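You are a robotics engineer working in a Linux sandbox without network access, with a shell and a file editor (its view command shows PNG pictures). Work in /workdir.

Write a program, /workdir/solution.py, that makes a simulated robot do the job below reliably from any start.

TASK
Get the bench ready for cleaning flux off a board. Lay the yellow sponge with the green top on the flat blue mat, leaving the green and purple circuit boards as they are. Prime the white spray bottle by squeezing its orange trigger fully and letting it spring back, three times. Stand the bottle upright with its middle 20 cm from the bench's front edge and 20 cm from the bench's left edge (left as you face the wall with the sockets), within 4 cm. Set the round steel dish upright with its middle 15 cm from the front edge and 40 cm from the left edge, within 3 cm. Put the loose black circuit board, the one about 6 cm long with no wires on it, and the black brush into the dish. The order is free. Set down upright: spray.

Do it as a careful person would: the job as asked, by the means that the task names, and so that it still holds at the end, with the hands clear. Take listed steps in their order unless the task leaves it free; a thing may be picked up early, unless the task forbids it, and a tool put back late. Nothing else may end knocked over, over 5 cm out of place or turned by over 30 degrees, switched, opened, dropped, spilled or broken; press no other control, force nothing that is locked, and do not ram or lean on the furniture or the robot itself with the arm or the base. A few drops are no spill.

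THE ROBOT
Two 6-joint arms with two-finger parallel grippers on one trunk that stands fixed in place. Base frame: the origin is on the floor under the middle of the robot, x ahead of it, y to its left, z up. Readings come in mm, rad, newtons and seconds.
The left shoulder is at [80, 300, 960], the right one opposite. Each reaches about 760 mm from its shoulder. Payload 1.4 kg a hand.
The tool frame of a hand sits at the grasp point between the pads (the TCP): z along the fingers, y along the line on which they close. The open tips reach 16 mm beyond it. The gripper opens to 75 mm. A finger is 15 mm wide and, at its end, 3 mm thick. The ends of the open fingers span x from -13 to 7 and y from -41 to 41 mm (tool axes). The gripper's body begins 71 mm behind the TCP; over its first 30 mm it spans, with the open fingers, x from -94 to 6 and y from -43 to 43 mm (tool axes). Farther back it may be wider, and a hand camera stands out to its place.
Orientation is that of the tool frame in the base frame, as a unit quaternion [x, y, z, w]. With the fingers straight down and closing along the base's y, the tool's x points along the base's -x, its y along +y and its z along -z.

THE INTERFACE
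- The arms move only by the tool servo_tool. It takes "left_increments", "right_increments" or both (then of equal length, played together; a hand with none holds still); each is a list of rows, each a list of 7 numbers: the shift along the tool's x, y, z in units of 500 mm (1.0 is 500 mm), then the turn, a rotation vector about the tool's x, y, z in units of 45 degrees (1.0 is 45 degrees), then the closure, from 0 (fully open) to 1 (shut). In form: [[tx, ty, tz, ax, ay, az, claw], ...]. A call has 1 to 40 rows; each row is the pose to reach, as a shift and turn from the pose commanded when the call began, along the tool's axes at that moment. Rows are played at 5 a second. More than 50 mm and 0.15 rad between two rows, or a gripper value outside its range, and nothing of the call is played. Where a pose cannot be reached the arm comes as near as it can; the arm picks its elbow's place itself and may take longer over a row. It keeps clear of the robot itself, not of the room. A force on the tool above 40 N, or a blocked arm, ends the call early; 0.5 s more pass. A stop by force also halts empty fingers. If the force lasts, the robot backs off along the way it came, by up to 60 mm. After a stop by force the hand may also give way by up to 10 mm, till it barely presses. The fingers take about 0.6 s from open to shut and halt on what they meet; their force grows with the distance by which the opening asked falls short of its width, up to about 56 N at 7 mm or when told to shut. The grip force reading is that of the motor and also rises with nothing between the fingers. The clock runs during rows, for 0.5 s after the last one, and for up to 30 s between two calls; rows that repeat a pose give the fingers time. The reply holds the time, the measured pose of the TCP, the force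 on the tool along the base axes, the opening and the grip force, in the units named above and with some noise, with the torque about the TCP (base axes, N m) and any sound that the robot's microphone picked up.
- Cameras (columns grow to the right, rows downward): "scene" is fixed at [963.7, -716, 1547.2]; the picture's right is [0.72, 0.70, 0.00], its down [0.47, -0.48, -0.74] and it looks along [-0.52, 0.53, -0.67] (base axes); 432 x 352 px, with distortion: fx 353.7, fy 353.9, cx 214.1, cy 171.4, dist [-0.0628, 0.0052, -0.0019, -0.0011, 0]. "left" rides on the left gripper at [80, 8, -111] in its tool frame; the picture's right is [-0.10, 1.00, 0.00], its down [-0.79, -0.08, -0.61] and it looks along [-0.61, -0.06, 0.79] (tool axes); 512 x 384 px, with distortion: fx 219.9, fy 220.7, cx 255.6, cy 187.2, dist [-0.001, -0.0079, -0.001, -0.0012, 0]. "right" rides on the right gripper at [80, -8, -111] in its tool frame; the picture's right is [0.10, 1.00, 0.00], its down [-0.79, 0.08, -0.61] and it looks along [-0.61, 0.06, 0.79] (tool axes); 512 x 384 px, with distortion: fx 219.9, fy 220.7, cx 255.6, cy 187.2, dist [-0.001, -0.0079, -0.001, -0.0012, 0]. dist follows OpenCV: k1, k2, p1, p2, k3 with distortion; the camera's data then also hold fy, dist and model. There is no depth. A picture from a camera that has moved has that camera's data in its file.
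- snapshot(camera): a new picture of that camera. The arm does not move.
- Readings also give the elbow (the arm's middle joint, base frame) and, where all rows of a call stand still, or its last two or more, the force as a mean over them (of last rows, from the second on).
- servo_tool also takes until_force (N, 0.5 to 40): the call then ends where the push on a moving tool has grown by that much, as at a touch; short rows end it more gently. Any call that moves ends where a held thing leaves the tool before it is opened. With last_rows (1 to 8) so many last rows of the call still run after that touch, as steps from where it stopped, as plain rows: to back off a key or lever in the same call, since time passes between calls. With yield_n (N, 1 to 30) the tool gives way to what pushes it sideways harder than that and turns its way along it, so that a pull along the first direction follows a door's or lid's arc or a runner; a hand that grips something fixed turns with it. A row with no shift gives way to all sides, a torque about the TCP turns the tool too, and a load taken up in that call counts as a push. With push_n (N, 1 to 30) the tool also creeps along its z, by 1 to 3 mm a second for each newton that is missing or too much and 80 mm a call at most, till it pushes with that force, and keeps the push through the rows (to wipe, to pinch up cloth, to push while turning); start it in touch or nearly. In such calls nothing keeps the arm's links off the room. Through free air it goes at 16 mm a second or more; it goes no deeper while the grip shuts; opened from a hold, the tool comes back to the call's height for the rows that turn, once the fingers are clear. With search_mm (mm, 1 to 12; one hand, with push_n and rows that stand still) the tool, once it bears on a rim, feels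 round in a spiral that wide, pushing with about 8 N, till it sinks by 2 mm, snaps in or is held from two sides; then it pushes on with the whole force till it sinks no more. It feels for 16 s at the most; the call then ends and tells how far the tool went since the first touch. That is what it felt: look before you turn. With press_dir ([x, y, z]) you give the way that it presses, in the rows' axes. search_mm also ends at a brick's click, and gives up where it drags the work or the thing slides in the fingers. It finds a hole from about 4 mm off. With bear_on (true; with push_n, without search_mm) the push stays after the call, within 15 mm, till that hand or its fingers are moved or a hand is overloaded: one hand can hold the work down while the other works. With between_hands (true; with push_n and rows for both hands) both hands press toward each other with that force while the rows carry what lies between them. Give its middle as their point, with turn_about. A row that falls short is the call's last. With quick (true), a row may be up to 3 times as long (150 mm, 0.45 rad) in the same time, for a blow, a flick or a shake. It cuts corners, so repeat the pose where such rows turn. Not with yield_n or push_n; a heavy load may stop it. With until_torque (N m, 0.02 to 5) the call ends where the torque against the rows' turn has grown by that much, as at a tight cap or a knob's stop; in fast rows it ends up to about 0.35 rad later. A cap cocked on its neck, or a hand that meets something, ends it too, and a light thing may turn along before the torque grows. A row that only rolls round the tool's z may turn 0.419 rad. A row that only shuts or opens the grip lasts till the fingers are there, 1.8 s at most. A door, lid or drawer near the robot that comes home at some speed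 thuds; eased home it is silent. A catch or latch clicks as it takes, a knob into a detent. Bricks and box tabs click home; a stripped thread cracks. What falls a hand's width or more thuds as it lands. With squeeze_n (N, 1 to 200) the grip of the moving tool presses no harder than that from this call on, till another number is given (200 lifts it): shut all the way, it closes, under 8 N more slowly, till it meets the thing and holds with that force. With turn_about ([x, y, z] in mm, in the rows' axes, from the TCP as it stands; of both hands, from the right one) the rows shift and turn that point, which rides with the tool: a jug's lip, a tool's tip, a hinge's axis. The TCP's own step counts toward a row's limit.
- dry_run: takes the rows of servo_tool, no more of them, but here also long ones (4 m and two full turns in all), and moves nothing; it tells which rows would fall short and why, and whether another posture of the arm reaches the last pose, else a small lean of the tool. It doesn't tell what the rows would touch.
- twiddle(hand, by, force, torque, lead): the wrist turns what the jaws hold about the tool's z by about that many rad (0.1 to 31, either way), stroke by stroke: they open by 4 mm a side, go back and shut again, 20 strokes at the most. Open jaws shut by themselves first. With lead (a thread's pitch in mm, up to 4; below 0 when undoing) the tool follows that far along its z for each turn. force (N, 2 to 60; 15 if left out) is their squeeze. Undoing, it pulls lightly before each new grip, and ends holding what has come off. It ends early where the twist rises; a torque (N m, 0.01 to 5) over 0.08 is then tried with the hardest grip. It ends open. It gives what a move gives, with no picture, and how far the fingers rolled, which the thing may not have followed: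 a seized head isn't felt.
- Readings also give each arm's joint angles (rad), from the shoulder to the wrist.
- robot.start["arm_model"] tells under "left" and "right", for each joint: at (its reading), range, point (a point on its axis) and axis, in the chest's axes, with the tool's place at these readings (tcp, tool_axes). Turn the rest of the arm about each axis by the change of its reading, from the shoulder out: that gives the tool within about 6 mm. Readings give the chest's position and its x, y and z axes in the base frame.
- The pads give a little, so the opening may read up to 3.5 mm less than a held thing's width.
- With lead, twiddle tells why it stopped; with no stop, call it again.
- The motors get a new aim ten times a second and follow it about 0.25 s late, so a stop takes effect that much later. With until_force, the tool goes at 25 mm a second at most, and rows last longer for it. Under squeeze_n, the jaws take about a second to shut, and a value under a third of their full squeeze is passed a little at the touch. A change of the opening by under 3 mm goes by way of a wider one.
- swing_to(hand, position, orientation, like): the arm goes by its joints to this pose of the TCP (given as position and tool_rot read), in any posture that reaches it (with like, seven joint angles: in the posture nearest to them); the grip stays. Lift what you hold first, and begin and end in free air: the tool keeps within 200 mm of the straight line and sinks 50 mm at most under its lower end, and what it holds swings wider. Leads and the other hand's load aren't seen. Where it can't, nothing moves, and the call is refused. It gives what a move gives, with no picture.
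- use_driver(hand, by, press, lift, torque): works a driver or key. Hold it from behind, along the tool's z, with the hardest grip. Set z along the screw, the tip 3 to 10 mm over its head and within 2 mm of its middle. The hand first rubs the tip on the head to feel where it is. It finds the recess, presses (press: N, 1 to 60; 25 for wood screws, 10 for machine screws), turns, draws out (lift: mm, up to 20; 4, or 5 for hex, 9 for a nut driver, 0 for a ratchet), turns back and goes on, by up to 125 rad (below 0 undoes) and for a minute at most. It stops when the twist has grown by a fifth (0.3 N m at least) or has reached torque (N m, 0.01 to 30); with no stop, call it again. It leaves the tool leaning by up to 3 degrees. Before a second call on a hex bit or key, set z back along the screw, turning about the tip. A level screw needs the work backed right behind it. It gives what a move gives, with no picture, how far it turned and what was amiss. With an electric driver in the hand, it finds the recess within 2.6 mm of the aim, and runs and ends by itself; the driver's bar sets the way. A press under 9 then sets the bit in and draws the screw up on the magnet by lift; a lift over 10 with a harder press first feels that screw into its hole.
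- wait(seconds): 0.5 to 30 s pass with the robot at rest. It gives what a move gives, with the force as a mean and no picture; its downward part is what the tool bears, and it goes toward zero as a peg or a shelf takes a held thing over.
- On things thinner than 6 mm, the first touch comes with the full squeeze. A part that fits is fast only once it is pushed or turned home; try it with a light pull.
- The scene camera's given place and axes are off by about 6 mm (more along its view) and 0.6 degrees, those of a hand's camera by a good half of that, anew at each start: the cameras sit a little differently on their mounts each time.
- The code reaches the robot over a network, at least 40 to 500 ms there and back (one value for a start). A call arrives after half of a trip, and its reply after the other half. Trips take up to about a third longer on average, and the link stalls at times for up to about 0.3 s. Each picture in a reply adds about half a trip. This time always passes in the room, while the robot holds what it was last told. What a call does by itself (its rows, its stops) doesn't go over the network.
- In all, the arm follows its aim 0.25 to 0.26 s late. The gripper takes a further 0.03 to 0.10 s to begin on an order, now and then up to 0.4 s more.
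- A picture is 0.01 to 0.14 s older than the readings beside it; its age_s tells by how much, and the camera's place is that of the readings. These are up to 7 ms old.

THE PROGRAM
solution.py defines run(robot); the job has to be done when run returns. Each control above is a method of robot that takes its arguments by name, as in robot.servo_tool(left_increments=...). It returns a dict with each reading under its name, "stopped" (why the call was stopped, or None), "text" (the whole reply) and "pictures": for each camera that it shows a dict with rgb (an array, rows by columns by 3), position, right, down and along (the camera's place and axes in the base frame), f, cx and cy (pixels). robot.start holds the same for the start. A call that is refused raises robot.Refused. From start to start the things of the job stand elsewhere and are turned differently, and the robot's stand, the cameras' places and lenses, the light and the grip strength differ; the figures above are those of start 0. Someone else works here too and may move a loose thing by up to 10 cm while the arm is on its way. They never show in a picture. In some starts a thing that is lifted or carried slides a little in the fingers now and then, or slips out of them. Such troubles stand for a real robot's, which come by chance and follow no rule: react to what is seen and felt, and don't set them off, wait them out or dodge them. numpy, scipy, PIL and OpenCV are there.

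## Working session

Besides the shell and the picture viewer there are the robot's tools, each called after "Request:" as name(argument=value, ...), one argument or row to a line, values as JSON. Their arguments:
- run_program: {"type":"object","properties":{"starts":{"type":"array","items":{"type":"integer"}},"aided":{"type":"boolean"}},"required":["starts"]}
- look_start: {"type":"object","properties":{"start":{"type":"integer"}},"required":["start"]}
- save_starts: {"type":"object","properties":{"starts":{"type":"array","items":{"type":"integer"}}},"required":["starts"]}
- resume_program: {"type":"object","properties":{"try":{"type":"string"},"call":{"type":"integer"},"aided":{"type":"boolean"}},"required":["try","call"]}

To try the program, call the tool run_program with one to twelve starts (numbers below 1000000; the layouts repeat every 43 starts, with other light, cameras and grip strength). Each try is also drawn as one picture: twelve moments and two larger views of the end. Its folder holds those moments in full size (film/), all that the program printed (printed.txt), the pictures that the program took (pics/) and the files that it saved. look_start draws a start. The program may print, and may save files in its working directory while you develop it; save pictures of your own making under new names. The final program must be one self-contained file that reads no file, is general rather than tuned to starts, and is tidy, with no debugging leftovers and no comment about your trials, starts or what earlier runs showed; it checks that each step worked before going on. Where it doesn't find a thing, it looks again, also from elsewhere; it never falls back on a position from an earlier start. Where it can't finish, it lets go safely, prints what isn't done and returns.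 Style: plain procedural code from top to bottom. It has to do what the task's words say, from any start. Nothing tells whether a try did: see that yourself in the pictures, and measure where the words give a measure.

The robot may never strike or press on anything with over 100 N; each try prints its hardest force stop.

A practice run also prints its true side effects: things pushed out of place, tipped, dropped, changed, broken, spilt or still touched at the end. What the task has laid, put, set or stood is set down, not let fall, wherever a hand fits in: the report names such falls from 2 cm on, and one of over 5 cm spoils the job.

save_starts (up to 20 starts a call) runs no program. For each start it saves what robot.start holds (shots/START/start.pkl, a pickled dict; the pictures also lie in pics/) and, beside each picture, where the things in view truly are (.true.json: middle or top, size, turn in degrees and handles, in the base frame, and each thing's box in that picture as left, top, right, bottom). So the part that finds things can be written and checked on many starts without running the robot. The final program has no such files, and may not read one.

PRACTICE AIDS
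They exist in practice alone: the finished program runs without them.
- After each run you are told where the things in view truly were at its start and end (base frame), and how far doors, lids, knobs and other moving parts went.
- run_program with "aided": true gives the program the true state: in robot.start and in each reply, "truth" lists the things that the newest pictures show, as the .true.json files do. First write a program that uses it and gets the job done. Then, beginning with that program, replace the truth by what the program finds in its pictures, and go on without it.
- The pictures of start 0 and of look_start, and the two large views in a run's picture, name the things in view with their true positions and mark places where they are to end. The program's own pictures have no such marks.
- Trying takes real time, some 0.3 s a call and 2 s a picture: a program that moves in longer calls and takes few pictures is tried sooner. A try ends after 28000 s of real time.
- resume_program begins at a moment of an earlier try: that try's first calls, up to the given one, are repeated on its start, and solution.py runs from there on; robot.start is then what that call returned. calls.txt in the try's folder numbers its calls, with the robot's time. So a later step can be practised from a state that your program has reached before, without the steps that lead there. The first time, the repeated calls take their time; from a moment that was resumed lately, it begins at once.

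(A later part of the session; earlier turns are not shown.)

```bash
cd /workdir; cat src/50_things* src/60_view*
```

```text
# ---------------------------------------------------------------- finding things


def prism(outline, width):
    """A convex part from its side outline (along, height) and its width."""
    return np.array([(x, side * width / 2, BENCH + z) for x, z in outline for side in (-1, 1)], float)


def block(x0, x1, width, z0, z1):
    return prism([(x0, z0), (x1, z0), (x1, z1), (x0, z1)], width)


def drum(radius, z0, z1):
    return np.vstack([radius * heading(np.arange(12) * np.pi / 6) + (BENCH + z) * UP for z in (z0, z1)])


# Each thing as convex parts, with whether each shows the thing's colour (0.5: it may); then its length, width and height from above.
MODELS = {
    "bottle": ([(drum(16, 163, 183), 1), (drum(10.5, 183, 196), 1), (block(45, 58, 16, 209, 225), 1),
                (prism([(33, 202), (40, 203), (47, 178), (40, 177)], 13), 1), (prism([(40, 177), (47, 178), (45, 157), (39, 157)], 13), 1),
                (prism([(-33, 212), (-26, 222), (5, 224), (5, 196), (-18, 194)], 22), 0), (prism([(5, 224), (44, 226), (44, 208), (5, 196)], 22), 0),
                (prism([(-38, 184), (-33, 212), (-18, 194)], 20), 0), (drum(13, 138, 163), 0)], 36, 36, 173),
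    "sponge": ([(block(-47, 47, 54, 25, 32), 1), (block(-42, 42, 64, 25, 32), 1)], 94, 64, 30),
    "board": ([(block(-26, 26, 28, 8.5, 11), 1), (block(-26, 26, 28, -4, 8), 0.5)], 52, 29, 9),
    "brush": ([(prism([(-68, 0), (-68, 5), (66, 21), (67, 16)], 10), 1), (prism([(37, 0), (68, 2), (66, 21), (35, 17)], 11), 1)], 136, 14, 10),
    "green": ([(block(-35, 35, 46, 4, 7), 1)], 70, 46, 6),
    "purple": ([(block(-22, 22, 32, 4, 6), 1)], 44, 32, 6)}
SURE = {"bottle": 0.62, "sponge": 0.8, "board": 0.6, "brush": 0.62, "green": 0.7, "purple": 0.6, "dish": 0.4}
RIM, RIM_TOP, FLOOR, FLOOR_TOP = 74.3, BENCH + 42, 65.5, BENCH + 10
IN_DISH = {"board": 13.0, "brush": 21.0}  # how high above the bench they come to lie in the dish
HULLS = {"bottle": [drum(42, 0, 95), np.vstack([drum(42, 80, 95), drum(17, 140, 195)]), block(-40, 60, 24, 182, 226)], "dish": [drum(77, 0, 43)],
         "sponge": [block(-48, 48, 66, 0, 34)], "brush": [block(-70, 70, 14, 0, 20)], "board": [block(-27, 27, 30, 0, 13)],
         "green": [block(-37, 37, 50, 4, 8)], "purple": [block(-24, 24, 36, 4, 7)]}
# What may hide a thing, or be taken for it.
HIDDEN_BY = {"bottle": [], "purple": ["bottle"], "green": ["bottle"], "sponge": ["bottle", "green"], "dish": ["bottle"],
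             "brush": ["bottle", "sponge", "dish"], "board": ["bottle", "green", "purple", "sponge", "dish", "brush"]}


def ramp(values, low, high):
    return np.clip((values - low) / (high - low), 0, 1)


def colour_of(name, view):
    """How much each pixel shows the colour of a thing, from 0 to 1."""
    rgb = view["rgb"]
    hue, saturation, value = hue_of(rgb)
    pale = rgb[(saturation < 0.35) & (value > 60) & (value < 240)]
    hue, saturation, value = hue_of(rgb * (pale.mean() / pale.mean(0)) if len(pale) > 500 else rgb)
    if name in ("board", "brush"):
        size = 2 * int(view["K"][0, 0] * (35 / 800 if view["name"] == "scene" else 35 / 160)) + 1
        around = cv2.morphologyEx(cv2.blur(value, (3, 3)), cv2.MORPH_CLOSE, np.ones((size, size), np.uint8))
        levels = (0.55, 0.33) if view["name"] == "scene" else (0.35, 0.26)
        return ramp(value / (around + 1), *levels) * ramp(saturation * value, 45, 25)
    middle, spread, least = {"bottle": (31, 13, 0.4), "sponge": (130, 35, 0.15), "green": (135, 35, 0.15), "purple": (270, 35, 0.15)}[name]
    return ramp(np.abs(hue - middle), spread + 6, spread) * ramp(saturation, least, 1.7 * least) * ramp(value, 10, 22)


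def filled(image, size):
    """The image with its gaps up to this size closed."""
    padded = np.pad(image.astype(np.float32), size)
    return cv2.morphologyEx(padded, cv2.MORPH_CLOSE, cv2.getStructuringElement(cv2.MORPH_ELLIPSE, (size, size)))[size:-size, size:-size]


def speckled(view, pose):
    """How much a board's top shows bright parts among dark ones, from 0 to 1."""
    x, y = grid(np.linspace(-21, 21, 29), np.linspace(-9, 9, 13))
    gray = np.log(sample(view["rgb"], project(view, placed(np.c_[x, y, 0 * x + BENCH + 11], pose))).mean(-1) + 10)
    return ramp(np.percentile(gray, 90) - np.percentile(gray, 15), 0.2, 0.7)


def placed(points, pose, lift=0.0):
    return points @ turn(2, pose[2]).T + [pose[0], pose[1], lift]


def without(view, names):
    """The view with these things marked as hiding what lies behind them."""
    covered = view["covered"].astype(np.uint8)
    for name in names:
        for hull in HULLS[name] if name in S["things"] else []:
            pixels = project(view, placed(hull, S["things"][name]))
            if np.abs(pixels).max() < 3000:
                cv2.fillConvexPoly(covered, cv2.convexHull(np.round(pixels).astype(np.int32)), 1)
    return dict(view, covered=covered > 0)


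def matcher(name, view, colour, near):
    """A function that tells how well the thing, at a pose close to this one, covers its colour in the picture (0 to 1)."""
    parts = MODELS[name][0]
    lift = MAT_TOP - BENCH if name in ("sponge", "board", "brush") and on_mat(near) else 0.0
    around = placed(np.vstack([part for part, _ in parts]), near, lift)
    around = project(view, np.vstack([around + 16 * way for way in heading(np.arange(8) * np.pi / 4)]
                                     + [placed(drum(60, 157, 225), near)] * (name == "bottle")))
    corner, step = around.min(0), np.sqrt(np.prod(np.ptp(around, axis=0))) / 130 + 1e-3
    columns, rows = np.clip(np.ptp(around, axis=0) / step, 8, 500).astype(int)
    pixels = corner + step * np.stack(np.meshgrid(np.arange(columns), np.arange(rows)), -1)
    window = cv2.fillConvexPoly(np.zeros((rows, columns), np.uint8), cv2.convexHull(((around - corner) / step).astype(np.int32)), 1)
    seen = window * in_sight(view, pixels)
    shown = sample(colour, pixels) * seen
    if name == "board":
        shown = filled(shown, 31) * seen
    blur = max(0.7 / step, 1.0)

    def match(pose):
        canvas = np.zeros((rows, columns), np.uint8)
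        solids = [(placed(part, pose, lift), shade) for part, shade in parts]
        for points, shade in sorted(solids, key=lambda solid: -np.linalg.norm(solid[0].mean(0) - view["place"])):
            hull = cv2.convexHull(np.round(16 * (project(view, points) - corner) / step).clip(-30000, 30000).astype(np.int32))
            cv2.fillConvexPoly(canvas, hull, int(2 * shade), cv2.LINE_8, 4)
        drawn = cv2.GaussianBlur((canvas == 2).astype(np.float32), (0, 0), blur)
        whole, drawn, counted = (drawn ** 2).sum(), drawn * seen * (canvas != 1), shown * (canvas != 1)
        return 2 * (drawn * counted).sum() / (max((drawn ** 2).sum(), 0.7 * whole) + (counted ** 2).sum() + 1)

    return match


def rim_matcher(view):
    """As matcher, for the dish: how sharply its rim and the edge of its floor stand out."""
    gray = cv2.GaussianBlur(np.log(view["rgb"].mean(2) + 15), (0, 0), 0.7)
    slope = np.stack([cv2.Sobel(gray, cv2.CV_32F, 1, 0) / 8, cv2.Sobel(gray, cv2.CV_32F, 0, 1) / 8])
    slope /= np.hypot(*slope) + 0.04
    turned = [cv2.GaussianBlur(image, (0, 0), 0.7) for image in (slope[0] ** 2 - slope[1] ** 2, 2 * slope[0] * slope[1])]
    ring = heading(np.arange(60) * np.pi / 30)

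    def match(pose):
        total = 0.0
        for radius, z, weight in ((RIM, RIM_TOP, 0.65), (FLOOR, FLOOR_TOP, 0.35)):
            pixels = project(view, pose[..., None, :] * [1, 1, 0] + radius * ring + z * UP)
            tangent = np.roll(pixels, 1, -2) - np.roll(pixels, -1, -2)
            angle = 2 * np.arctan2(tangent[..., 1], tangent[..., 0])
            seen = in_sight(view, pixels)
            across = -np.cos(angle) * sample(turned[0], pixels) - np.sin(angle) * sample(turned[1], pixels)
            total += weight * (np.sign(across) * np.sqrt(np.abs(across)) * seen).sum(-1) / np.maximum(seen.sum(-1), 40)
        return total

    return match


def polish(match, pose, reach):
    """The pose near this one that matches best, and its match."""
    simplex = pose + reach * np.array([[0, 0, 0], [1, 0, 0], [0, 1, 0], [0, 0, 0.03]])
    best = minimize(lambda x: -match(x), pose, method="Nelder-Mead", options={"initial_simplex": simplex, "xatol": 0.1, "fatol": 1e-3, "maxfev": 120})
    return best.x, -best.fun


def on_mat(pose, margin=0.0):
    return "mat" in S and (np.abs((pose[:2] - S["mat"][:2]) @ turn(2, S["mat"][2])[:2, :2]) < MAT_SIZE / 2 - margin).all()


def work_area(places):
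    """Which places lie on the free part of the bench."""
    if "bench" not in S:
        return np.ones(places.shape[:-1], bool)
    back = (places[..., :2] - S["bench"][:2]) @ heading(S["bench"][2])[:2]
    return (back > 10) & (back < 430)


def peaks(score, count, apart):
    found = []
    for _ in range(count):
        row, column = np.unravel_index(score.argmax(), score.shape)
        found.append((row, column))
        score = score.copy()
        score[max(row - apart, 0):row + apart, max(column - apart, 0):column + apart] = -1
    return found


def guesses(name, view, colour, low, high):
    """Rough poses at which a patch of the thing's colour and size lies."""
    _, length, width, height = MODELS[name]
    flat, seen, places = top_view(dict(view, rgb=colour), BENCH + height, np.subtract(low, 90), np.add(high, 90), 3.0)
    flat = filled(flat * seen, 9 if name == "board" else 1)
    offsets = np.stack(np.meshgrid(*[np.arange(-81, 82, 3.0)] * 2, indexing="ij"), -1)
    yaws = np.arange(1 if name == "bottle" else 18) * np.pi / 18
    scores = []
    for yaw in yaws:
        out = (np.abs(offsets @ turn(2, yaw)[:2, :2]) - [length / 2, width / 2]).max(-1)
        inner, outer = (out < 0).astype(np.float32), (out < 12).astype(np.float32)
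        scores.append(2 * cv2.filter2D(flat, -1, inner) / (inner.sum() + cv2.filter2D(flat, -1, outer)))
    best = np.max(scores, 0) * work_area(places) * ((places[..., :2] >= low) & (places[..., :2] <= high)).all(-1)
    return [np.r_[places[at][:2], yaws[np.argmax(scores, 0)[at]]] for at in peaks(best, 6, 10) if best[at] > max(0.25, 0.7 * best.max())]


def locate(name, view, near=None, within=130.0):
    """The pose (x, y, yaw) of a thing in one picture and how well it matches; or None."""
    low, high = ((250, -750), (850, 600)) if near is None else (near[:2] - within, near[:2] + within)
    found = []
    if name == "dish":
        match = rim_matcher(without(view, HIDDEN_BY[name]))
        poses = np.stack(np.meshgrid(np.arange(low[0], high[0], 3.0), np.arange(low[1], high[1], 3.0), [0.0], indexing="ij"), -1)[:, :, 0]
        score = np.array([match(row) for row in poses]) * work_area(poses)
        found = [polish(match, poses[at], 2.0) for at in peaks(score, 4, 3)]
    else:
        colour = colour_of(name, view)
        if name == "bottle":
            view = dict(view, covered=view["covered"] & (colour < 0.5))
        view = without(view, HIDDEN_BY[name])
        for guess in guesses(name, view, colour, low, high):
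            match = matcher(name, view, colour, guess)
            turns = {"bottle": np.arange(8) * np.pi / 4, "brush": [0, np.pi]}.get(name, [0])
            tries = sorted([guess + [0, 0, angle] for angle in turns], key=match)[-3:]
            pose = max([polish(match, pose, 6.0) for pose in tries], key=lambda entry: entry[1])[0]
            pose, score = polish(matcher(name, view, colour, pose), pose, 2.0)
            found.append((pose, score * (speckled(view, pose) if name == "board" else 1.0)))
    return max([entry for entry in found if entry[1] > SURE[name] * S.get("lax", 1)], key=lambda entry: entry[1], default=None)


# ---------------------------------------------------------------- looking from close by


def viewpoints(name, spot, rather):
    """Hands and joint angles from which a hand's camera sees a thing at this spot well, the best first."""
    found = []
    for hand in SIDE:
        place, axes = S["mount"][hand]
        sight = axes @ [0, -0.42, 1] / np.hypot(0.42, 1)
        distances = [270, 310] if name in ("dish", "brush") else [200, 230, 270, 320]
        swing, tilt, distance = grid(np.arange(-1.2, 1.3, 0.2), np.arange(-0.2, 1.2, 0.1), distances)
        azimuth = np.arctan2(*(spot - foot(hand))[1::-1]) + swing
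        R = aim(azimuth, tilt)
        eye = spot - distance[:, None] * (R @ sight)
        q, room = solve(hand, eye - R @ place, R)
        cost = 0.3 * np.abs(swing) + distance / 200 + np.abs(tilt - (0.8 if name == "bottle" else 0.0)) - (hand == rather)
        if name == "bottle" and name in S["things"]:
            cost += 0.7 * np.abs(np.cos(azimuth - S["things"][name][2]))
        usable = (room > 10) & ~cramped(q) & (clearance(hand, q) > (60 if name == "bottle" else 35))
        found += [(cost[k], hand, q[k]) for k in np.flatnonzero(usable) if name == "bottle" or not hidden(eye[k], spot[None])]
    return [entry[1:] for entry in sorted(found, key=lambda entry: entry[0])]


def close_views(name, spot, count, rather=None):
    """Pictures of a spot, taken one after the other from places well apart."""
    choices = viewpoints(name, np.r_[spot[:2], BENCH + (185 if name == "bottle" else 15)], rather)
    for _ in range(count):
        if not choices:
            break
        hand, q = choices[0]
        choices = [(other, angles) for other, angles in choices if other != hand or np.abs(angles - q).max() > 0.6]
        if park(other_hand(hand)) and travel(hand, q):
            yield look(hand)


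def other_hand(hand):
    return "left" if hand == "right" else "right"


def keep(name, pose):
    """Notes where a thing has been seen. One that looks the same both ways round keeps its direction."""
    if name in S["things"] and name not in ("bottle", "brush"):
        before = S["things"][name][2]
        pose = np.r_[pose[:2], before + (name != "dish") * wrap(pose[2] - before, np.pi)]
    S["things"][name] = pose
    S["seen"].add(name)


def spot_in(name, view, anywhere=False):
    """Looks for a thing in a picture, first where it was last seen. Tells whether it is there."""
    near = S["things"].get(name)
    if name in ("green", "purple"):
        found = locate(name, view, S["mat"], 110)
    else:
        found = near is not None and locate(name, view, near, 130)
        found = found or (anywhere and locate(name, view))
    if found:
        keep(name, found[0])
    return bool(found)


def apart(a, b):
    """How far two poses are from each other; a turn counts by how far it moves a point 40 mm from the middle."""
    return np.hypot(np.linalg.norm((a - b)[:2]), 40 * wrap(a[2] - b[2]))
```

```bash
cd /workdir; cat src/70_plan* src/80_do* src/90_main*
```

```text
# ---------------------------------------------------------------- planning

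PINCH, TIP = np.array([2.0, 0.0, 10.0]), np.array([6.7, 0.0, 16.0])
TILTS = [0.0, 0.2, 0.4, 0.55, 0.7, 0.8, 0.87]
MOVABLE = ["bottle", "sponge", "dish", "board", "brush"]


def grip_table(spots, heights, R, width, opening, cost, skew=0.0):
    """Grips that pinch at these spots, with the fingertips this high above the bench."""
    p = spots - R @ PINCH
    p[:, 2] = BENCH + heights - (R @ TIP)[:, 2]
    return [dict(zip(("p", "R", "width", "opening", "cost", "skew"), values))
            for values in zip(p, R, *[np.broadcast_to(column, len(p)) for column in (width, opening, cost, skew)])]


def grips(name):
    """The ways to hold a thing, in its own frame. A skew grip turns the thing by that much as the fingers shut."""
    if name == "sponge":
        azimuth, tilt, back = grid([0, np.pi], TILTS, [0, 14, 28])
        return grip_table(-back[:, None] * heading(azimuth), 13, aim(azimuth, tilt), 64, OPEN, tilt + (back / 22) ** 2)
    if name == "board":
        side, tilt, back, skew = grid(range(4), TILTS, [-2, 6, 14], [0, -0.2, 0.2, -0.4, 0.4])
        across = side % 2 == 0
        cost = tilt + np.where(across, (back / 12) ** 2, 0.5 + (back / 5) ** 2) + 3 * np.abs(skew) * np.where(across, 1, 2)
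        return grip_table(-back[:, None] * heading(side * np.pi / 2), 2.5, aim(side * np.pi / 2, tilt), np.where(across, 29, 52),
                          np.where(across, 52 + 30 * np.abs(skew), OPEN), cost, skew)
    if name == "brush":
        azimuth, tilt, along, skew = grid([0, np.pi], TILTS, [12, -5, 28], [0, -0.25, 0.25, -0.5, 0.5])
        return grip_table(along[:, None] * heading(0 * along), 2.5, aim(azimuth, tilt), 9, 40 + 30 * np.abs(skew),
                          tilt + np.abs(along - 12) / 25 + 3 * np.abs(skew), skew)
    if name == "dish":
        angle, side, tilt = grid(np.arange(24) * np.pi / 12, [-1, 1], TILTS[:5])
        R = turn(2, angle) @ turn(1, 0.3) @ aim(side * np.pi / 2, tilt)
        return grip_table(69.5 * heading(angle), 20, R, 3, 36, tilt)
    azimuth, tilt = grid([0, np.pi], [0.6, 0.8, 1.0, 1.2, 1.4])
    head = [dict(p=(BENCH + 208) * UP, R=R, width=22, opening=64, cost=0.3 * abs(t - 0.9), skew=0) for R, t in zip(aim(azimuth, tilt), tilt)]
    side, lean, tilt = grid([-1, 1], [-0.15, 0, 0.15, 0.3], [1.3, 1.5])
    return head + [dict(p=(BENCH + 168) * UP, R=R, width=32, opening=47, cost=0.4 + abs(k - 0.1), skew=0)
                   for R, k in zip(aim(side * (np.pi / 2 - lean), tilt), lean)]


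def trigger_grips():
    side, tilt = grid([-1, 1], [1.35, 1.5])
    return [dict(p=[13, 0, BENCH + 163] + 6 * R[:, 2], R=R, width=62, opening=OPEN, cost=1.5 - t, skew=0)
            for R, t in zip(aim(side * np.pi / 2, tilt), tilt)]


def hand_at(grip, poses, lift=0.0):
    """Where the hand is when it holds a thing at these poses."""
    R = turn(2, poses[..., 2])
    return R @ grip["p"] + poses * [1, 1, 0] + np.multiply.outer(lift, UP), R @ grip["R"]


def as_held(grip, pose):
    """The pose that a thing takes when the fingers shut on it."""
    spot = (grip["p"] + grip["R"] @ PINCH)[:2]
    return np.r_[pose[:2] + (turn(2, pose[2]) - turn(2, pose[2] + grip["skew"]))[:2, :2] @ spot, pose[2] + grip["skew"]]


def way_out(name, R):
    """From a grip to the free air next to it."""
    if name == "bottle":
        return -85 * R[..., 2]
    return 60 * UP - 25 * R[..., 2] * [1, 1, 0]


def reach_room(hand, name, grip, poses, lift, width):
    """Room to reach and clearance from other things for the hand at a thing and on its way in."""
    p, R = hand_at(grip, poses, lift)
    q, room = solve(hand, np.array([p + share * way_out(name, R) for share in (0, 0.4, 1)]), np.array([R] * 3))
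    room = np.where(cramped(q), -1, room).min(0)
    return room, (clearance(hand, q, width, name).min(0) if np.any(room > 0) else room)


def footprint(name):
    """Points on the outline and the underside of a thing."""
    x, y = grid(*[np.arange(-78, 79, 3.0)] * 2)
    points = np.c_[x, y, 0 * x + BENCH]
    depth = -np.min([outside(points, np.zeros(3), shape) for shape in SHAPES[name]], 0)
    return points[(depth >= 0) & (((depth < 3) & ((x + y) % 6 == 0)) | ((x % 18 == 0) & (y % 18 == 0)))]


def spread_out(name, poses, lift):
    """The footprint at each of these poses."""
    return footprint(name) @ np.swapaxes(turn(2, poses[..., 2]), -1, -2) + (poses * [1, 1, 0] + np.multiply.outer(lift, UP))[..., None, :]


def thing_gap(name, poses, lift):
    return gaps(spread_out(name, poses, lift), name, False).min(-1)


def goal_spot(name):
    return on_bench(*{"bottle": (200, 200), "dish": (150, 400)}[name])


def goals(name):
    """Poses at which a thing may be set down for good, the height of the surface there and the cost of each."""
    if name == "sponge":
        u, v, yaw = grid(np.arange(-124, 125, 4.0), np.arange(-56, 57, 4.0), np.arange(18) * np.pi / 18)
        poses = placed(np.c_[u, v, 0 * u], S["mat"]) + np.outer(yaw + S["mat"][2], UP)
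        poses = poses[np.min([outside(poses, S["things"][board], SHAPES[board][0]) for board in ("green", "purple")], 0) > 36]
        x, y = grid(np.linspace(-44, 44, 9), np.linspace(-30, 30, 11))
        under = np.c_[x, y, 0 * x] @ np.swapaxes(turn(2, poses[:, 2]), 1, 2) + poses[:, None] * [1, 1, 0]
        share = ramp(outside(under, S["mat"], (0, *MAT_SIZE / 2, 0)), 3, -3).mean(1)
        poses, share = poses[share > 0.62], share[share > 0.62]
        gap = thing_gap(name, poses, 0.0)
        poses, cost = poses[gap > 4.5], (14 * (1 - share) + 0.3 * np.maximum(9 - gap, 0))[gap > 4.5]
        return np.vstack([poses, poses + np.pi * UP]), MAT_TOP - BENCH, np.r_[cost, cost]
    if name in ("board", "brush"):
        yaw, side = grid(np.arange(36) * np.pi / 18, [-1, 1] if name == "board" else [0])
        poses = S["things"]["dish"] * [1, 1, 0] + 31 * side[:, None] * heading(yaw + np.pi / 2) + np.outer(yaw, UP)
        other = "brush" if name == "board" else "board"
        if in_dish(other):
            gap = outside(spread_out(name, poses, 0.0), S["things"][other], SHAPES[other][0]).min(-1)
            return poses, IN_DISH[name], 0.3 * np.maximum(7 - gap, 0)
        toward = np.arctan2(*(S["things"]["dish"] - foot("right"))[1::-1])
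        return poses, IN_DISH[name], 1.5 * wrap(yaw - toward, np.pi) ** 2
    angle, off, yaw = grid(np.arange(6) * np.pi / 3, [0, 12], np.arange(24) * np.pi / 12)
    keep = (off > 0) | (angle == 0)
    poses = goal_spot(name) * [1, 1, 0] + off[:, None] * heading(angle) + np.outer(yaw, UP) - 5 * (name == "bottle") * heading(yaw)
    poses, cost = poses[keep], off[keep] / 8
    if name == "bottle" and S["squeezes"] < 3:
        ease = np.max([np.minimum(*reach_room(hand, name, grip, poses, 0.0, OPEN)) for hand in SIDE for grip in trigger_grips()], 0)
        toward = np.arctan2(*(goal_spot(name) - foot("left"))[1::-1])
        cost += 5 * (ease < 12) + wrap(poses[:, 2] - toward - np.pi / 2, np.pi) ** 2 + 0.3 * (np.sin(poses[:, 2]) < 0)
        cost += 1.5 * (np.cos(poses[:, 2] - np.arctan2(*(goal_spot(name) - S["eye"])[1::-1])) > 0.88)
    free = thing_gap(name, poses, 0.0) > 8
    return poses[free], 0.0, cost[free]


def spare_spots(name):
    """Free places on the bench where a thing can wait, as goals gives them."""
    back, right, yaw = grid(np.arange(90, 300, 40), np.arange(70, 850, 45), np.arange(12) * np.pi / 6)
    poses = np.array([on_bench(*spot) for spot in zip(back, right)]) * [1, 1, 0] + np.outer(yaw, UP)
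    free = (thing_gap(name, poses, 0.0) > 35) & (outside(poses, S["mat"], (0, *MAT_SIZE / 2, 0)) > 75)
    for other in ("bottle", "dish"):
        free &= (other == name) | (np.linalg.norm((poses - goal_spot(other))[:, :2], axis=1) > 150)
    return poses[free], 0.0, np.linalg.norm((poses - S["things"][name])[free, :2], axis=1) / 200


def in_dish(name):
    return name in S["things"] and "dish" in S["things"] and np.linalg.norm((S["things"][name] - S["things"]["dish"])[:2]) < 58


def surface(name):
    """How high above the bench a thing lies."""
    return IN_DISH[name] if name in IN_DISH and in_dish(name) else (MAT_TOP - BENCH) * on_mat(S["things"][name], -10)


def carry_path(hand, name, grip, start, goal):
    """Poses and heights along which a held thing goes to its goal, as low as the things on the way let it; or None."""
    best, lifts = (np.inf, None), np.array([16.0, 26, 36, 48, 58, 70])
    across = np.cross((goal - start) * [1, 1, 0], UP)
    across /= np.linalg.norm(across) + 1e-6
    short = wrap(goal[2] - start[2])
    for bow, twist in zip(*grid([0, -90, 90, -180, 180], [short, short - np.copysign(2 * np.pi, short)])):
        share = np.linspace(0, 1, int((np.linalg.norm((goal - start)[:2]) + 2 * abs(bow)) / 20 + abs(twist) / 0.08) + 3)[:, None]
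        poses = start + share * np.r_[(goal - start)[:2], twist] + bow * np.sin(np.pi * share) * across
        back = (poses[:, :2] - S["bench"][:2]) @ heading(S["bench"][2])[:2]
        left = (poses[:, :2] - S["bench"][:2]) @ heading(S["bench"][2] + np.pi / 2)[:2]
        if abs(bow) / 6 >= best[0] or back.min() < min(back[0], back[-1], 60) - 1 or left.max() > max(left[0], left[-1], -60) + 1:
            continue
        stack = np.broadcast_to(poses[:, None], (len(poses), len(lifts), 3))
        q, room = solve(hand, *hand_at(grip, stack, lifts))
        if room.max(1).min() < 0:
            continue
        gap = np.minimum(thing_gap(name, stack, lifts), clearance(hand, q, grip["width"], name))
        need = np.minimum(12, np.minimum(gap[0].max() - 1 + 40 * share, gap[-1].max() - 1 + 40 * (1 - share)))
        if not (gap >= need).any(1).all():
            continue
        least = lifts[(gap >= need).argmax(1)]
        steps = np.abs(np.subtract.outer(np.arange(len(poses)), np.arange(len(poses))))
        heights = (least - 12 * np.maximum(steps - 1, 0)).max(1)
        q, room = solve(hand, *hand_at(grip, poses, heights))
        cost = heights.max() * (3 if name in ("bottle", "dish") else 0.5) + abs(bow) / 6
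        if room.min() > 0 and np.abs(np.diff(q, axis=0)).max() < 0.4 and not cramped(q).any() and cost < best[0]:
            best = cost, (poses, heights)
    return best[1]


def strain(room, gap):
    """The cost of working close to the arm's limits or to other things."""
    return np.where((room > 1.5) & (gap > 1), np.maximum(15 - room, 0) / 12 + np.maximum(14 - gap, 0) / 6, np.inf)


def ease_at(hand, name, grip, poses, level, costs):
    """The cost of setting a thing down, or taking it up, at each of the poses; only the most promising are fully checked."""
    total = costs + strain(solve(hand, *hand_at(grip, poses, level))[1], 99)
    order = np.argsort(total)[:60]
    room, gap = reach_room(hand, name, grip, poses[order], level, min(grip["width"] + 12, OPEN))
    checked = np.full(len(poses), np.inf)
    checked[order] = total[order] + strain(room + 99 * (room > 1.5), gap + 8)
    return checked


def plan(name, targets, favour=None):
    """The best hand, grip and goal for moving a thing to one of the targets; or None."""
    poses, level, costs = targets
    options = []
    for hand in SIDE if len(poses) else []:
        for number, grip in enumerate(grips(name)):
            start = as_held(grip, S["things"][name])
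            if solve(hand, *hand_at(grip, start))[1] < 0:
                continue
            cost = grip["cost"] + strain(*reach_room(hand, name, grip, start, surface(name), grip["opening"]))
            cost += S["misses"].get((name, hand, number), 0) - 0.6 * (favour == (hand, number))
            if np.isfinite(cost):
                total = cost + ease_at(hand, name, grip, poses, level, costs + 0.15 * np.abs(wrap(poses[:, 2] - start[2])))
                options += [(total[k], hand, number, grip, start, poses[k]) for k in np.argsort(total)[:12:4] if np.isfinite(total[k])]
    for cost, hand, number, grip, start, goal in sorted(options, key=lambda option: option[0])[:40]:
        path = carry_path(hand, name, grip, start, goal)
        if path is not None:
            return {"name": name, "hand": hand, "number": number, "grip": grip, "goal": goal, "path": path, "targets": targets, "cost": cost}
    return None


def out_of_the_way(other, move):
    """Targets for a thing at which it does not hinder a planned move."""
    p, R = hand_at(move["grip"], *move["path"])
    p, R = np.vstack([p, p + way_out(move["name"], R)]), np.vstack([R, R])
    p, R, arm = true_chain(move["hand"], solve(move["hand"], p, R)[0])
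    swept = np.concatenate([p[:, None] + hand_balls(OPEN)[::3, :3] @ np.swapaxes(R, 1, 2), arm], 1).reshape(-1, 3)
    swept = swept[swept[:, 2] < BENCH + SHAPES[other][-1][4] + 60]
    poses, level, costs = spare_spots(other)
    if other in ("bottle", "dish"):
        final = goals(other)
        poses, costs = np.vstack([poses, final[0]]), np.r_[costs + 3, final[2]]
    free = np.array([np.linalg.norm((swept - pose)[:, :2], axis=1).min() > 115 for pose in poses], bool)
    return poses[free], level, costs[free]


def next_move(name):
    """The move that brings a thing to its goal; else one that clears its way, or one that lays it where a better grip can take it."""
    targets = goals(name)
    if not len(targets[0]):
        return None
    direct = plan(name, targets)
    endings = [(grip["cost"] + ease_at(hand, name, grip, *targets).min(), hand, grip) for hand in SIDE for grip in grips(name)
               if name == "sponge" or (direct is None and not grip["skew"])]
    endings = sorted([ending for ending in endings if np.isfinite(ending[0])], key=lambda ending: ending[0])
    enough = min([ending[0] for ending in endings], default=np.inf) + 0.8 if name == "sponge" else 6.0
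    if name == "sponge":
        enough = min(enough, targets[2].min() + 5)
    if direct and (direct["cost"] < enough or S["detours"].get(name, 0) > 2):
        return direct
    S["detours"][name] = S["detours"].get(name, 0) + 1
    for other in [other for other in MOVABLE if other != name and other in S["things"]]:
        pose = S["things"].pop(other)
        freed = plan(name, targets)
        S["things"][other] = pose
        move = freed and freed["cost"] < enough and plan(other, out_of_the_way(other, freed))
        if move:
            return move
    poses, level, costs = spare_spots(name)
    onward = [cost + ease_at(hand, name, grip, poses, level, costs) for cost, hand, grip in endings[:12] if cost < enough]
    return (onward and plan(name, (poses, level, np.min(onward, 0)))) or direct


# ---------------------------------------------------------------- handling

SQUEEZE = {"sponge": 7, "board": 30, "brush": 35, "dish": 200, "bottle": 200}
PRESS = {"sponge": 1, "board": 2, "brush": 2, "dish": 3, "bottle": 5}


def lag(hand):
    """How far the hand is from where it is aimed."""
    return hand_pose(hand)[0] - aimed(hand)[0]


def grip_pose(name, grip):
    return hand_at(grip, as_held(grip, S["things"][name]), surface(name))


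def come_up_to(name, hand, grip):
    """Brings the open hand before a grip and looks again. Tells whether the thing is still there."""
    if name == "bottle":
        any(spot_in(name, view) for view in close_views(name, S["things"][name], 1, hand))
    before = S["things"][name]
    p, R = grip_pose(name, grip)
    q, room = solve(hand, p + way_out(name, R), R)
    if room < 0 or clearance(hand, q) < 0 or not (park(other_hand(hand)) and travel(hand, q)):
        return False
    view = look(hand)
    if not spot_in(name, view):
        report("not seen", name)  # debug
        return False
    now = S["things"][name]
    report("hover", name, now - before)  # debug
    if name == "bottle" and np.linalg.norm((now - before)[:2]) < 20:
        across = np.cross(R[:, 2], UP) / np.linalg.norm(R[:2, 2])
        S["things"][name] = before + across * (across @ (now - before))
    return apart(S["things"][name], before) < 20


def reach_in(name, hand, grip):
    """Puts the fingers round the thing. Tells whether they got there without running into it."""
    p, R = grip_pose(name, grip)
    if reach_room(hand, name, grip, as_held(grip, S["things"][name]), surface(name), grip["opening"])[0] < 0:
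        return False
    set_grip(hand, grip["opening"], 1)
    for share, step in ((0.6, 12), (0, 7)):
        if not straight(hand, p + share * way_out(name, R), R, step):
            return False
        report("in", lag(hand))  # debug
        settle(hand, 1.5, 3 if share else 2)
        if np.linalg.norm(lag(hand)) > 7:
            report("blocked", lag(hand))  # debug
            return False
    return True


def back_out(name, hand, width):
    """Opens the fingers this wide, takes them away from the thing and opens them fully."""
    set_grip(hand, min(width, OPEN), 2)
    report("opened", lag(hand), S["reply"][hand + "_force"])  # debug
    p, R = aimed(hand)
    straight(hand, p + way_out(name, R), R, 12)
    set_grip(hand, OPEN, 1)
    swing(hand, S[hand]["aim"])


def holds(hand, grip):
    return -6 - 42 * (grip["width"] > 60) < S["reply"][hand + "_grip_width"] - grip["width"] < 6


def carry(name, hand, grip, poses, heights):
    """Takes the held thing along a path. Tells whether it arrived."""
    q = solve(hand, *hand_at(grip, poses, heights))[0]
    straight(hand, *hand_at(grip, poses[0], heights[0]), 8)
    settle(hand, 3, 2)
    for _ in range(3):
        if not holds(hand, grip):
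            return False
        here = np.abs(q - S[hand]["aim"]).sum(1).argmin()
        if follow(hand, list(q[here:]) + [q[-1]] * 2):
            settle(hand, 2.5, 2)
            return holds(hand, grip)
    return False


def lower(name, hand, grip, pose, level):
    """Lowers the held thing until the surface bears it."""
    p, R = hand_at(grip, pose, level)
    straight(hand, p + 8 * UP, R, 8)
    settle(hand)
    report("above", lag(hand), S["reply"][hand + "_force"])  # debug
    follow(hand, [S[hand]["aim"]] * 12, push_n=PRESS[name], press_dir=(-S[hand]["told"][1][2]).tolist())
    report("down", lag(hand), S["reply"][hand + "_force"])  # debug


def shift(move):
    """Picks a thing up and sets it down as planned. Tells whether that went through."""
    name, hand, grip, goal = move["name"], move["hand"], move["grip"], move["goal"]
    report("move", name, hand, move["number"], S["things"][name], goal, move["cost"], np.arccos(-grip["R"][2, 2]))  # debug
    if not come_up_to(name, hand, grip):
        return False
    start = as_held(grip, S["things"][name])
    path = carry_path(hand, name, grip, start, goal)
    if path is None:
        return False
    if not reach_in(name, hand, grip):
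        back_out(name, hand, grip["opening"])
        return False
    set_grip(hand, 0, 2, squeeze_n=SQUEEZE[name])
    report("grip", S["reply"][hand + "_grip_width"], S["reply"][hand + "_gripper_force"], lag(hand))  # debug
    if not holds(hand, grip):
        back_out(name, hand, grip["opening"])
        return False
    arrived = carry(name, hand, grip, *path)
    report("carried", arrived, S["reply"][hand + "_grip_width"], lag(hand))  # debug
    S["tag"] = "held " + name  # debug
    look(hand)  # debug
    if arrived:
        lower(name, hand, grip, goal, move["targets"][1])
        S["things"][name] = goal
    back_out(name, hand, grip["width"] + (12 if name != "dish" else 20))
    S["tag"] = "left " + name  # debug
    look(hand)  # debug
    return arrived


def prime():
    """Squeezes the trigger, with the other finger behind the bottle's neck, and counts the full strokes."""
    choices = [(grip["cost"] + strain(*reach_room(hand, "bottle", grip, S["things"]["bottle"], 0.0, OPEN)), hand, grip)
               for hand in SIDE for grip in trigger_grips()]
    cost, hand, grip = min(choices, key=lambda choice: choice[0])
    report("prime", cost, hand)  # debug
    if not np.isfinite(cost) or not come_up_to("bottle", hand, grip):
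        return False
    if reach_in("bottle", hand, grip):
        look(hand)  # debug
        while S["squeezes"] < 3:
            squeezed = set_grip(hand, 0, 5, squeeze_n=25)
            report("trigger", squeezed, S["reply"][hand + "_gripper_force"], trig(), lag(hand))  # debug
            set_grip(hand, 55, 1)
            pushes_back = S["reply"][hand + "_gripper_force"] > 1.5
            report("trigger", S["reply"][hand + "_grip_width"], S["reply"][hand + "_gripper_force"], trig())  # debug
            set_grip(hand, OPEN, 5)
            if not (43 < squeezed < 50.5 and pushes_back):
                break
            S["squeezes"] += 1
    back_out("bottle", hand, OPEN)
    return S["squeezes"] >= 3
# ---------------------------------------------------------------- the job


def review():
    """Finds all things anew, with the arms out of the way of the scene camera."""
    for hand in SIDE:
        park(hand)
    view = look("scene")
    S["seen"] = set()
    for name in HIDDEN_BY:
        if not (name in IN_DISH and in_dish(name)):
            spot_in(name, view, True)
    if in_dish("board") or in_dish("brush"):
        S["tag"] = "inside"  # debug
        for view in close_views("dish", S["things"]["dish"], 2):
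            spot_in("dish", view)
    if "bottle" not in S["seen"] and "bottle" in S["things"]:
        any(spot_in("bottle", view) for view in close_views("bottle", S["things"]["bottle"], 2))


def finished(job):
    if job == "priming":
        return S["squeezes"] >= 3
    if job in ("board", "brush"):
        return in_dish(job)
    if job not in S["seen"]:
        return False
    pose = S["things"][job]
    if job == "sponge":
        return on_mat(pose, 4)
    middle = pose[:2] + 8 * (job == "bottle") * heading(pose[2])[:2]
    return np.linalg.norm(middle - goal_spot(job)[:2]) < (26 if job == "bottle" else 20)


def get_bearings():
    """Finds the mat and the bench, and measures the errors of arms and cameras."""
    spot_in("bottle", make_view("scene", S["robot"].start["pictures"]["scene"]), True)
    for hand in ("right", "left"):
        park(hand)
    for seed in range(4):
        view = look("scene")
        mat = find_mat(view)
        front = None if mat is None else find_front(view, mat)
        if front is None:
            continue
        S["mat"], S["bench"] = mat, front
        review()
        if survey(seed):
            return True
    return False


def run(robot):
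    begin(robot)
    if not get_bearings():
        return
    for _ in range(11):
        S["tag"] = "review"  # debug
        review()
        check()  # debug
        jobs = [job for job in ("sponge", "bottle", "priming", "dish", "board", "brush") if not finished(job)]
        if not jobs:
            break
        job = jobs[0]
        S["tag"] = job  # debug
        if job == "priming":
            prime()
            continue
        move = next_move(job)
        if move and not shift(move):
            key = move["name"], move["hand"], move["number"]
            S["misses"][key] = S["misses"].get(key, 0) + 0.5
```

```bash
cd /workdir; cat dev/aid.py dev/lib.py dev/hist.py dev/tr.sh dev/mk.sh dev/t2.py dev/fake.py; nproc; ls runs; ls runs/011 runs/011/*/ | head -60
```

```text
import pickle
np.set_printoptions(precision=1, suppress=True, linewidth=200)
LOG = []
TRUE = {}
NAMES = {"bottle": "flux remover spray", "dish": "parts dish", "board": "spare controller board", "brush": "flux brush", "sponge": "sponge"}
def look(name):
    r = S["robot"].snapshot(camera=name)
    v = make_view(name, r["pictures"][name])
    TRUE.clear(); TRUE.update({t["name"]: t for t in r.get("truth") or []})
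    LOG.append(dict(tag=S.get("tag"), pic=r["pictures"][name], name=name, truth=r.get("truth"), reply={k: x for k, x in S["reply"].items() if k not in ("pictures", "text")},
                    state={k: pickle.loads(pickle.dumps(S[k])) for k in ("arm", "scene", "mount", "things", "mat", "bench", "left", "right", "seen", "squeezes") if k in S}))
    return v
def trig():
    return [t["now"] for t in S["reply"].get("truth") or [] if "trigger" in t["name"]]
def report(*a):
    line = " ".join(f"{x:.2f}" if isinstance(x, float) else str(np.array(x)) if isinstance(x, list) else str(x) for x in a)
    open("trace.txt", "a").write(f"{S['reply']['t']:.0f} {line}\n")
def check():
    out = []
    for n, k in NAMES.items():
        if n not in S["seen"]: out.append(n + " unseen")
        if k in TRUE and n in S["things"]:
            t = TRUE[k]; c = np.array(t["centre"][:2]); a = np.radians(t.get("yaw", 0))
            if n == "bottle": c = c + 10 * heading(a)[:2]
            out.append(f"{n} {(S['things'][n][:2] - c).round()} z{t['centre'][2]:.0f} t{t.get('tilt')}")
    report("check", " | ".join(out))
_run = run
def run(robot):
    try:
        _run(robot)
    finally:
        pickle.dump(LOG, open("log.pkl", "wb"))
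        pickle.dump({k: S[k] for k in S if k not in ("robot", "reply", "debug views")}, open("state.pkl", "wb"))
_follow = follow
def follow(hand, path, **options):
    before = joints(hand); a0 = S[hand]["aim"]
    ok = _follow(hand, path, **options)
    st = S[hand]
    open("joints.txt", "a").write(f"{S['reply']['t']:.1f} {hand[0]} n{len(path)} " + " ".join(str((1000 * x).round().astype(int).tolist()).replace(" ", "") for x in (st["aim"], st["aim"] - a0, joints(hand) - before, joints(hand) - st["aim"], st["lead"], st["trim"])) + f" {lag(hand).round(1).tolist()}\n".replace(", ", ","))
    return ok
import os; os.environ['OMP_NUM_THREADS']='1'; os.environ['OPENBLAS_NUM_THREADS']='1'
import glob,sys,time,pickle,json
sys.path.insert(0,'/workdir/dev')
from common import load,truth
from mont import mont,log
for f in sorted(glob.glob('/workdir/src/[0-9]*.py')): exec(compile(open(f).read(),f,'exec'))
np.set_printoptions(precision=2,suppress=True,linewidth=200)
def reset():
    S.clear(); S.update({'mount':{},'things':{},'arm':{h:ARM_MEAN.copy() for h in SIDE},'scene':np.zeros(6),'eye':np.array([963.7,-716,1547.]),'seen':set(),'squeezes':0,'misses':{},'detours':{}})
def tbench(s):
    B=truth(s).get('bench left corner',{'top':[500,70]})['top'];return np.array([B[0]-170,B[1]+230,0])
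def tpose(t): return np.array([*t['centre'][:2],np.radians(t['yaw'])])
def dots(im,uv,k=1,col=(255,0,0)):
    for p in np.reshape(uv,(-1,2)):
        cv2.circle(im,(int(round((p[0]+.5)*k-.5)),int(round((p[1]+.5)*k-.5))),1,col,-1)
def img(v,k=1): return cv2.resize(np.clip(v['rgb'],0,255).astype(np.uint8),None,fx=k,fy=k,interpolation=cv2.INTER_CUBIC)
def restore(e):
    reset(); S.update(pickle.loads(pickle.dumps(e['state']))); S['reply']=e['reply']
    return make_view(e['name'],e['pic'])
def state(n,s): return pickle.load(open(f'/workdir/runs/{n:03d}_start{s}/state.pkl','rb'))
def recal(n,s):
    L=log(n,s);st=state(n,s);reset();S['mount']=st['mount'];S['things']=st['things'];S['reply']=L[0]['reply']
    vs=[make_view(e['name'],e['pic']) for e in L if e['tag']=='cal']
    S['mat']=find_mat(vs[-1]);S['bench']=find_front(vs[-1],S['mat'])
    t=time.time();print(calibrate(vs[-1],vs[:-1]),time.time()-t,S['mat'],S['bench'])
    return L
def plane(v,o,a,b,ra,rb,k=4,gain=1.2):
    A,B=np.meshgrid(np.arange(*ra,1/k),np.arange(*rb,1/k)[::-1]);P=o+A[...,None]*a+B[...,None]*b
    im=np.clip(sample(v['rgb'],project(v,P))*gain,0,255).astype(np.uint8).copy()
    for x in range(ra[0],ra[1],10):
        for z in range(rb[0],rb[1],10): cv2.circle(im,(int((x-ra[0])*k),int((rb[1]-z)*k)),1,(0,0,255),-1)
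        if x%20==0: cv2.putText(im,str(x),(int((x-ra[0])*k)-8,im.shape[0]-4),0,0.4,(255,0,0))
    for z in range(rb[0],rb[1],20): cv2.putText(im,str(z),(0,int((rb[1]-z)*k)+4),0,0.4,(255,0,0))
    return im
NAMES={"bottle":"flux remover spray","dish":"parts dish","board":"spare controller board","brush":"flux brush","sponge":"sponge","green":"green power board","purple":"purple pasted board"}
def tp(T,n):
    t=T.get(NAMES[n])
    if t is None: return None
    c=np.array(t['centre'][:2]);a=np.radians(t.get('yaw',0))
    if n=='bottle': a+=np.pi;c=c-10*heading(a)[:2]
    if n=='sponge': a=box_of(np.array(t['corners']))[0][2]
    return np.r_[c,a]
def perr(n,p,t):
    d=p-t;d[2]=0 if n=='dish' else np.degrees(wrap(d[2],2*np.pi if n in('bottle','brush') else np.pi));return d
def draw(im,v,n,pose,k=1):
    if n=='dish': dots(im,project(v,np.r_[pose[:2],RIM_TOP]+RIM*heading(np.arange(40)*np.pi/20)),k);return
    for part,sh in MODELS[n][0]:
        h=cv2.convexHull(np.round(((project(v,placed(part,pose))+.5)*k-.5)*4).astype(np.int32));cv2.polylines(im,[h],True,(255,0,0) if sh else (0,0,255),1,cv2.LINE_AA,2)
def use(n,s):
    L=log(n,s);st=state(n,s);reset();S.update(st);return L
def mk(e):
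    S['reply']=e['reply'];return make_view(e['name'],e['pic'])
def true_world(s):
    reset();T=truth(s);S['bench']=tbench(s)*1.0;S['mat']=tpose(T['blue heat-proof board']);S['squeezes']=0;S['misses']={};S['detours']={}
    for n in NAMES:
        if tp(T,n) is not None: S['things'][n]=tp(T,n)
    m=S['mat']
    S['things']['green']=placed(np.array([-40.,0,0]),m)+[0,0,m[2]+0.1];S['things']['purple']=placed(np.array([65.,-10,0]),m)+[0,0,m[2]-0.14]
def share(p):
    x,y=grid(np.linspace(-46,46,24),np.linspace(-31,31,17));return (outside(placed(np.c_[x,y,0*x],p),S['mat'],(0,130,70,0))<0).mean()
def report(*a): print(*a)
from lib import *
NAMES['mat']='blue heat-proof board'
n,s=int(sys.argv[1]),int(sys.argv[2]);L=log(n,s);last={}
for i,e in enumerate(L):
    T={t['name']:t for t in e['truth'] or []};out=''
    for k in sys.argv[3:] or NAMES:
        t=T.get(NAMES[k])
        if t:
            x=np.r_[t['centre'],t.get('yaw',0),t.get('tilt',0)]
            if k in last and np.abs(x-last[k]).max()>2.5: out+=f" {k}{x.astype(int).tolist()}"
            if k not in last or np.abs(x-last[k]).max()>2.5: last[k]=x
    if out: print(i,f"{e['reply']['t']:.0f}",e['tag'],e['name'],out.replace(', ',','))
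for d in /workdir/runs/$(printf %03d $1)_start${2:-*}; do echo "== $d"; grep -Ev "${3:- (in|opened|above) }" $d/trace.txt | cut -c1-${4:-170}; cat $d/printed.txt | tail -n 8; done
cd /workdir; cat src/[0-9]*.py dev/aid.py "$@" > solution.py; python3 -m py_compile solution.py
from lib import *
def done(n):
    p=S['things'][n]
    if n=='sponge': return on_mat(p,5)
    if n in('board','brush'): return in_dish(n)
    return np.linalg.norm((p-goal_spot(n))[:2])<20
for s in map(int,sys.argv[1:]):
    true_world(s);line=f'{s:2d}'
    for k in range(10):
        P=None
        for n in ('sponge','bottle','dish','board','brush'):
            if n in S['things'] and not done(n):
                t=time.time();P=next_move(n)
                if P: break
                line+=f' | {n} NONE'
        if P is None: break
        g=P['grip'];path=P['path'];m=P['name'];S['things'][m]=P['goal']
        if m in('sponge','bottle') or m!=n or not done(m):
            line+=f" | {m[:3]}{'' if done(m) else '*'} {P['hand'][0]} c{P['cost']:.1f} t{np.arccos(-g['R'][2,2]):.2f} w{g['width']} h{path[1].max():.0f} {time.time()-t:.1f}s"
            if m=='sponge' and done(m): line+=f" cov{share(P['goal']):.2f} {((P['goal']-S['mat'])[:2]).round()}"
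    print(line,flush=True)
import sys,time; sys.path.insert(0,'/workdir'); sys.path.insert(0,'/workdir/dev')
import solution as s, common
class F:
    def __init__(self,n): self.start=common.load(n); self.start['truth']=list(common.truth(n).values())
    def servo_tool(self,**k):
        for a,rows in k.items():
            if a.endswith('increments'): print(a,len(rows),end='; ')
        return dict(self.start)
    def snapshot(self,camera): return dict(self.start)
s.dump=lambda:None
t=time.time(); s.run(F(int(sys.argv[1]))); print(time.time()-t)
2
002_start1
004_start0
005_start14
005_start26
005_start3
005_start5
006_start14
006_start26
007_start1
007_start10
007_start12
007_start16
007_start17
007_start18
007_start20
007_start22
007_start24
007_start27
007_start4
007_start7
008_start10
009_start10
010_start10
011_start0
011_start12
011_start17
011_start2
011_start24
011_start7
012_start0ls: cannot access 'runs/011': No such file or directory
ls: cannot access 'runs/011/*/': No such file or directory
```

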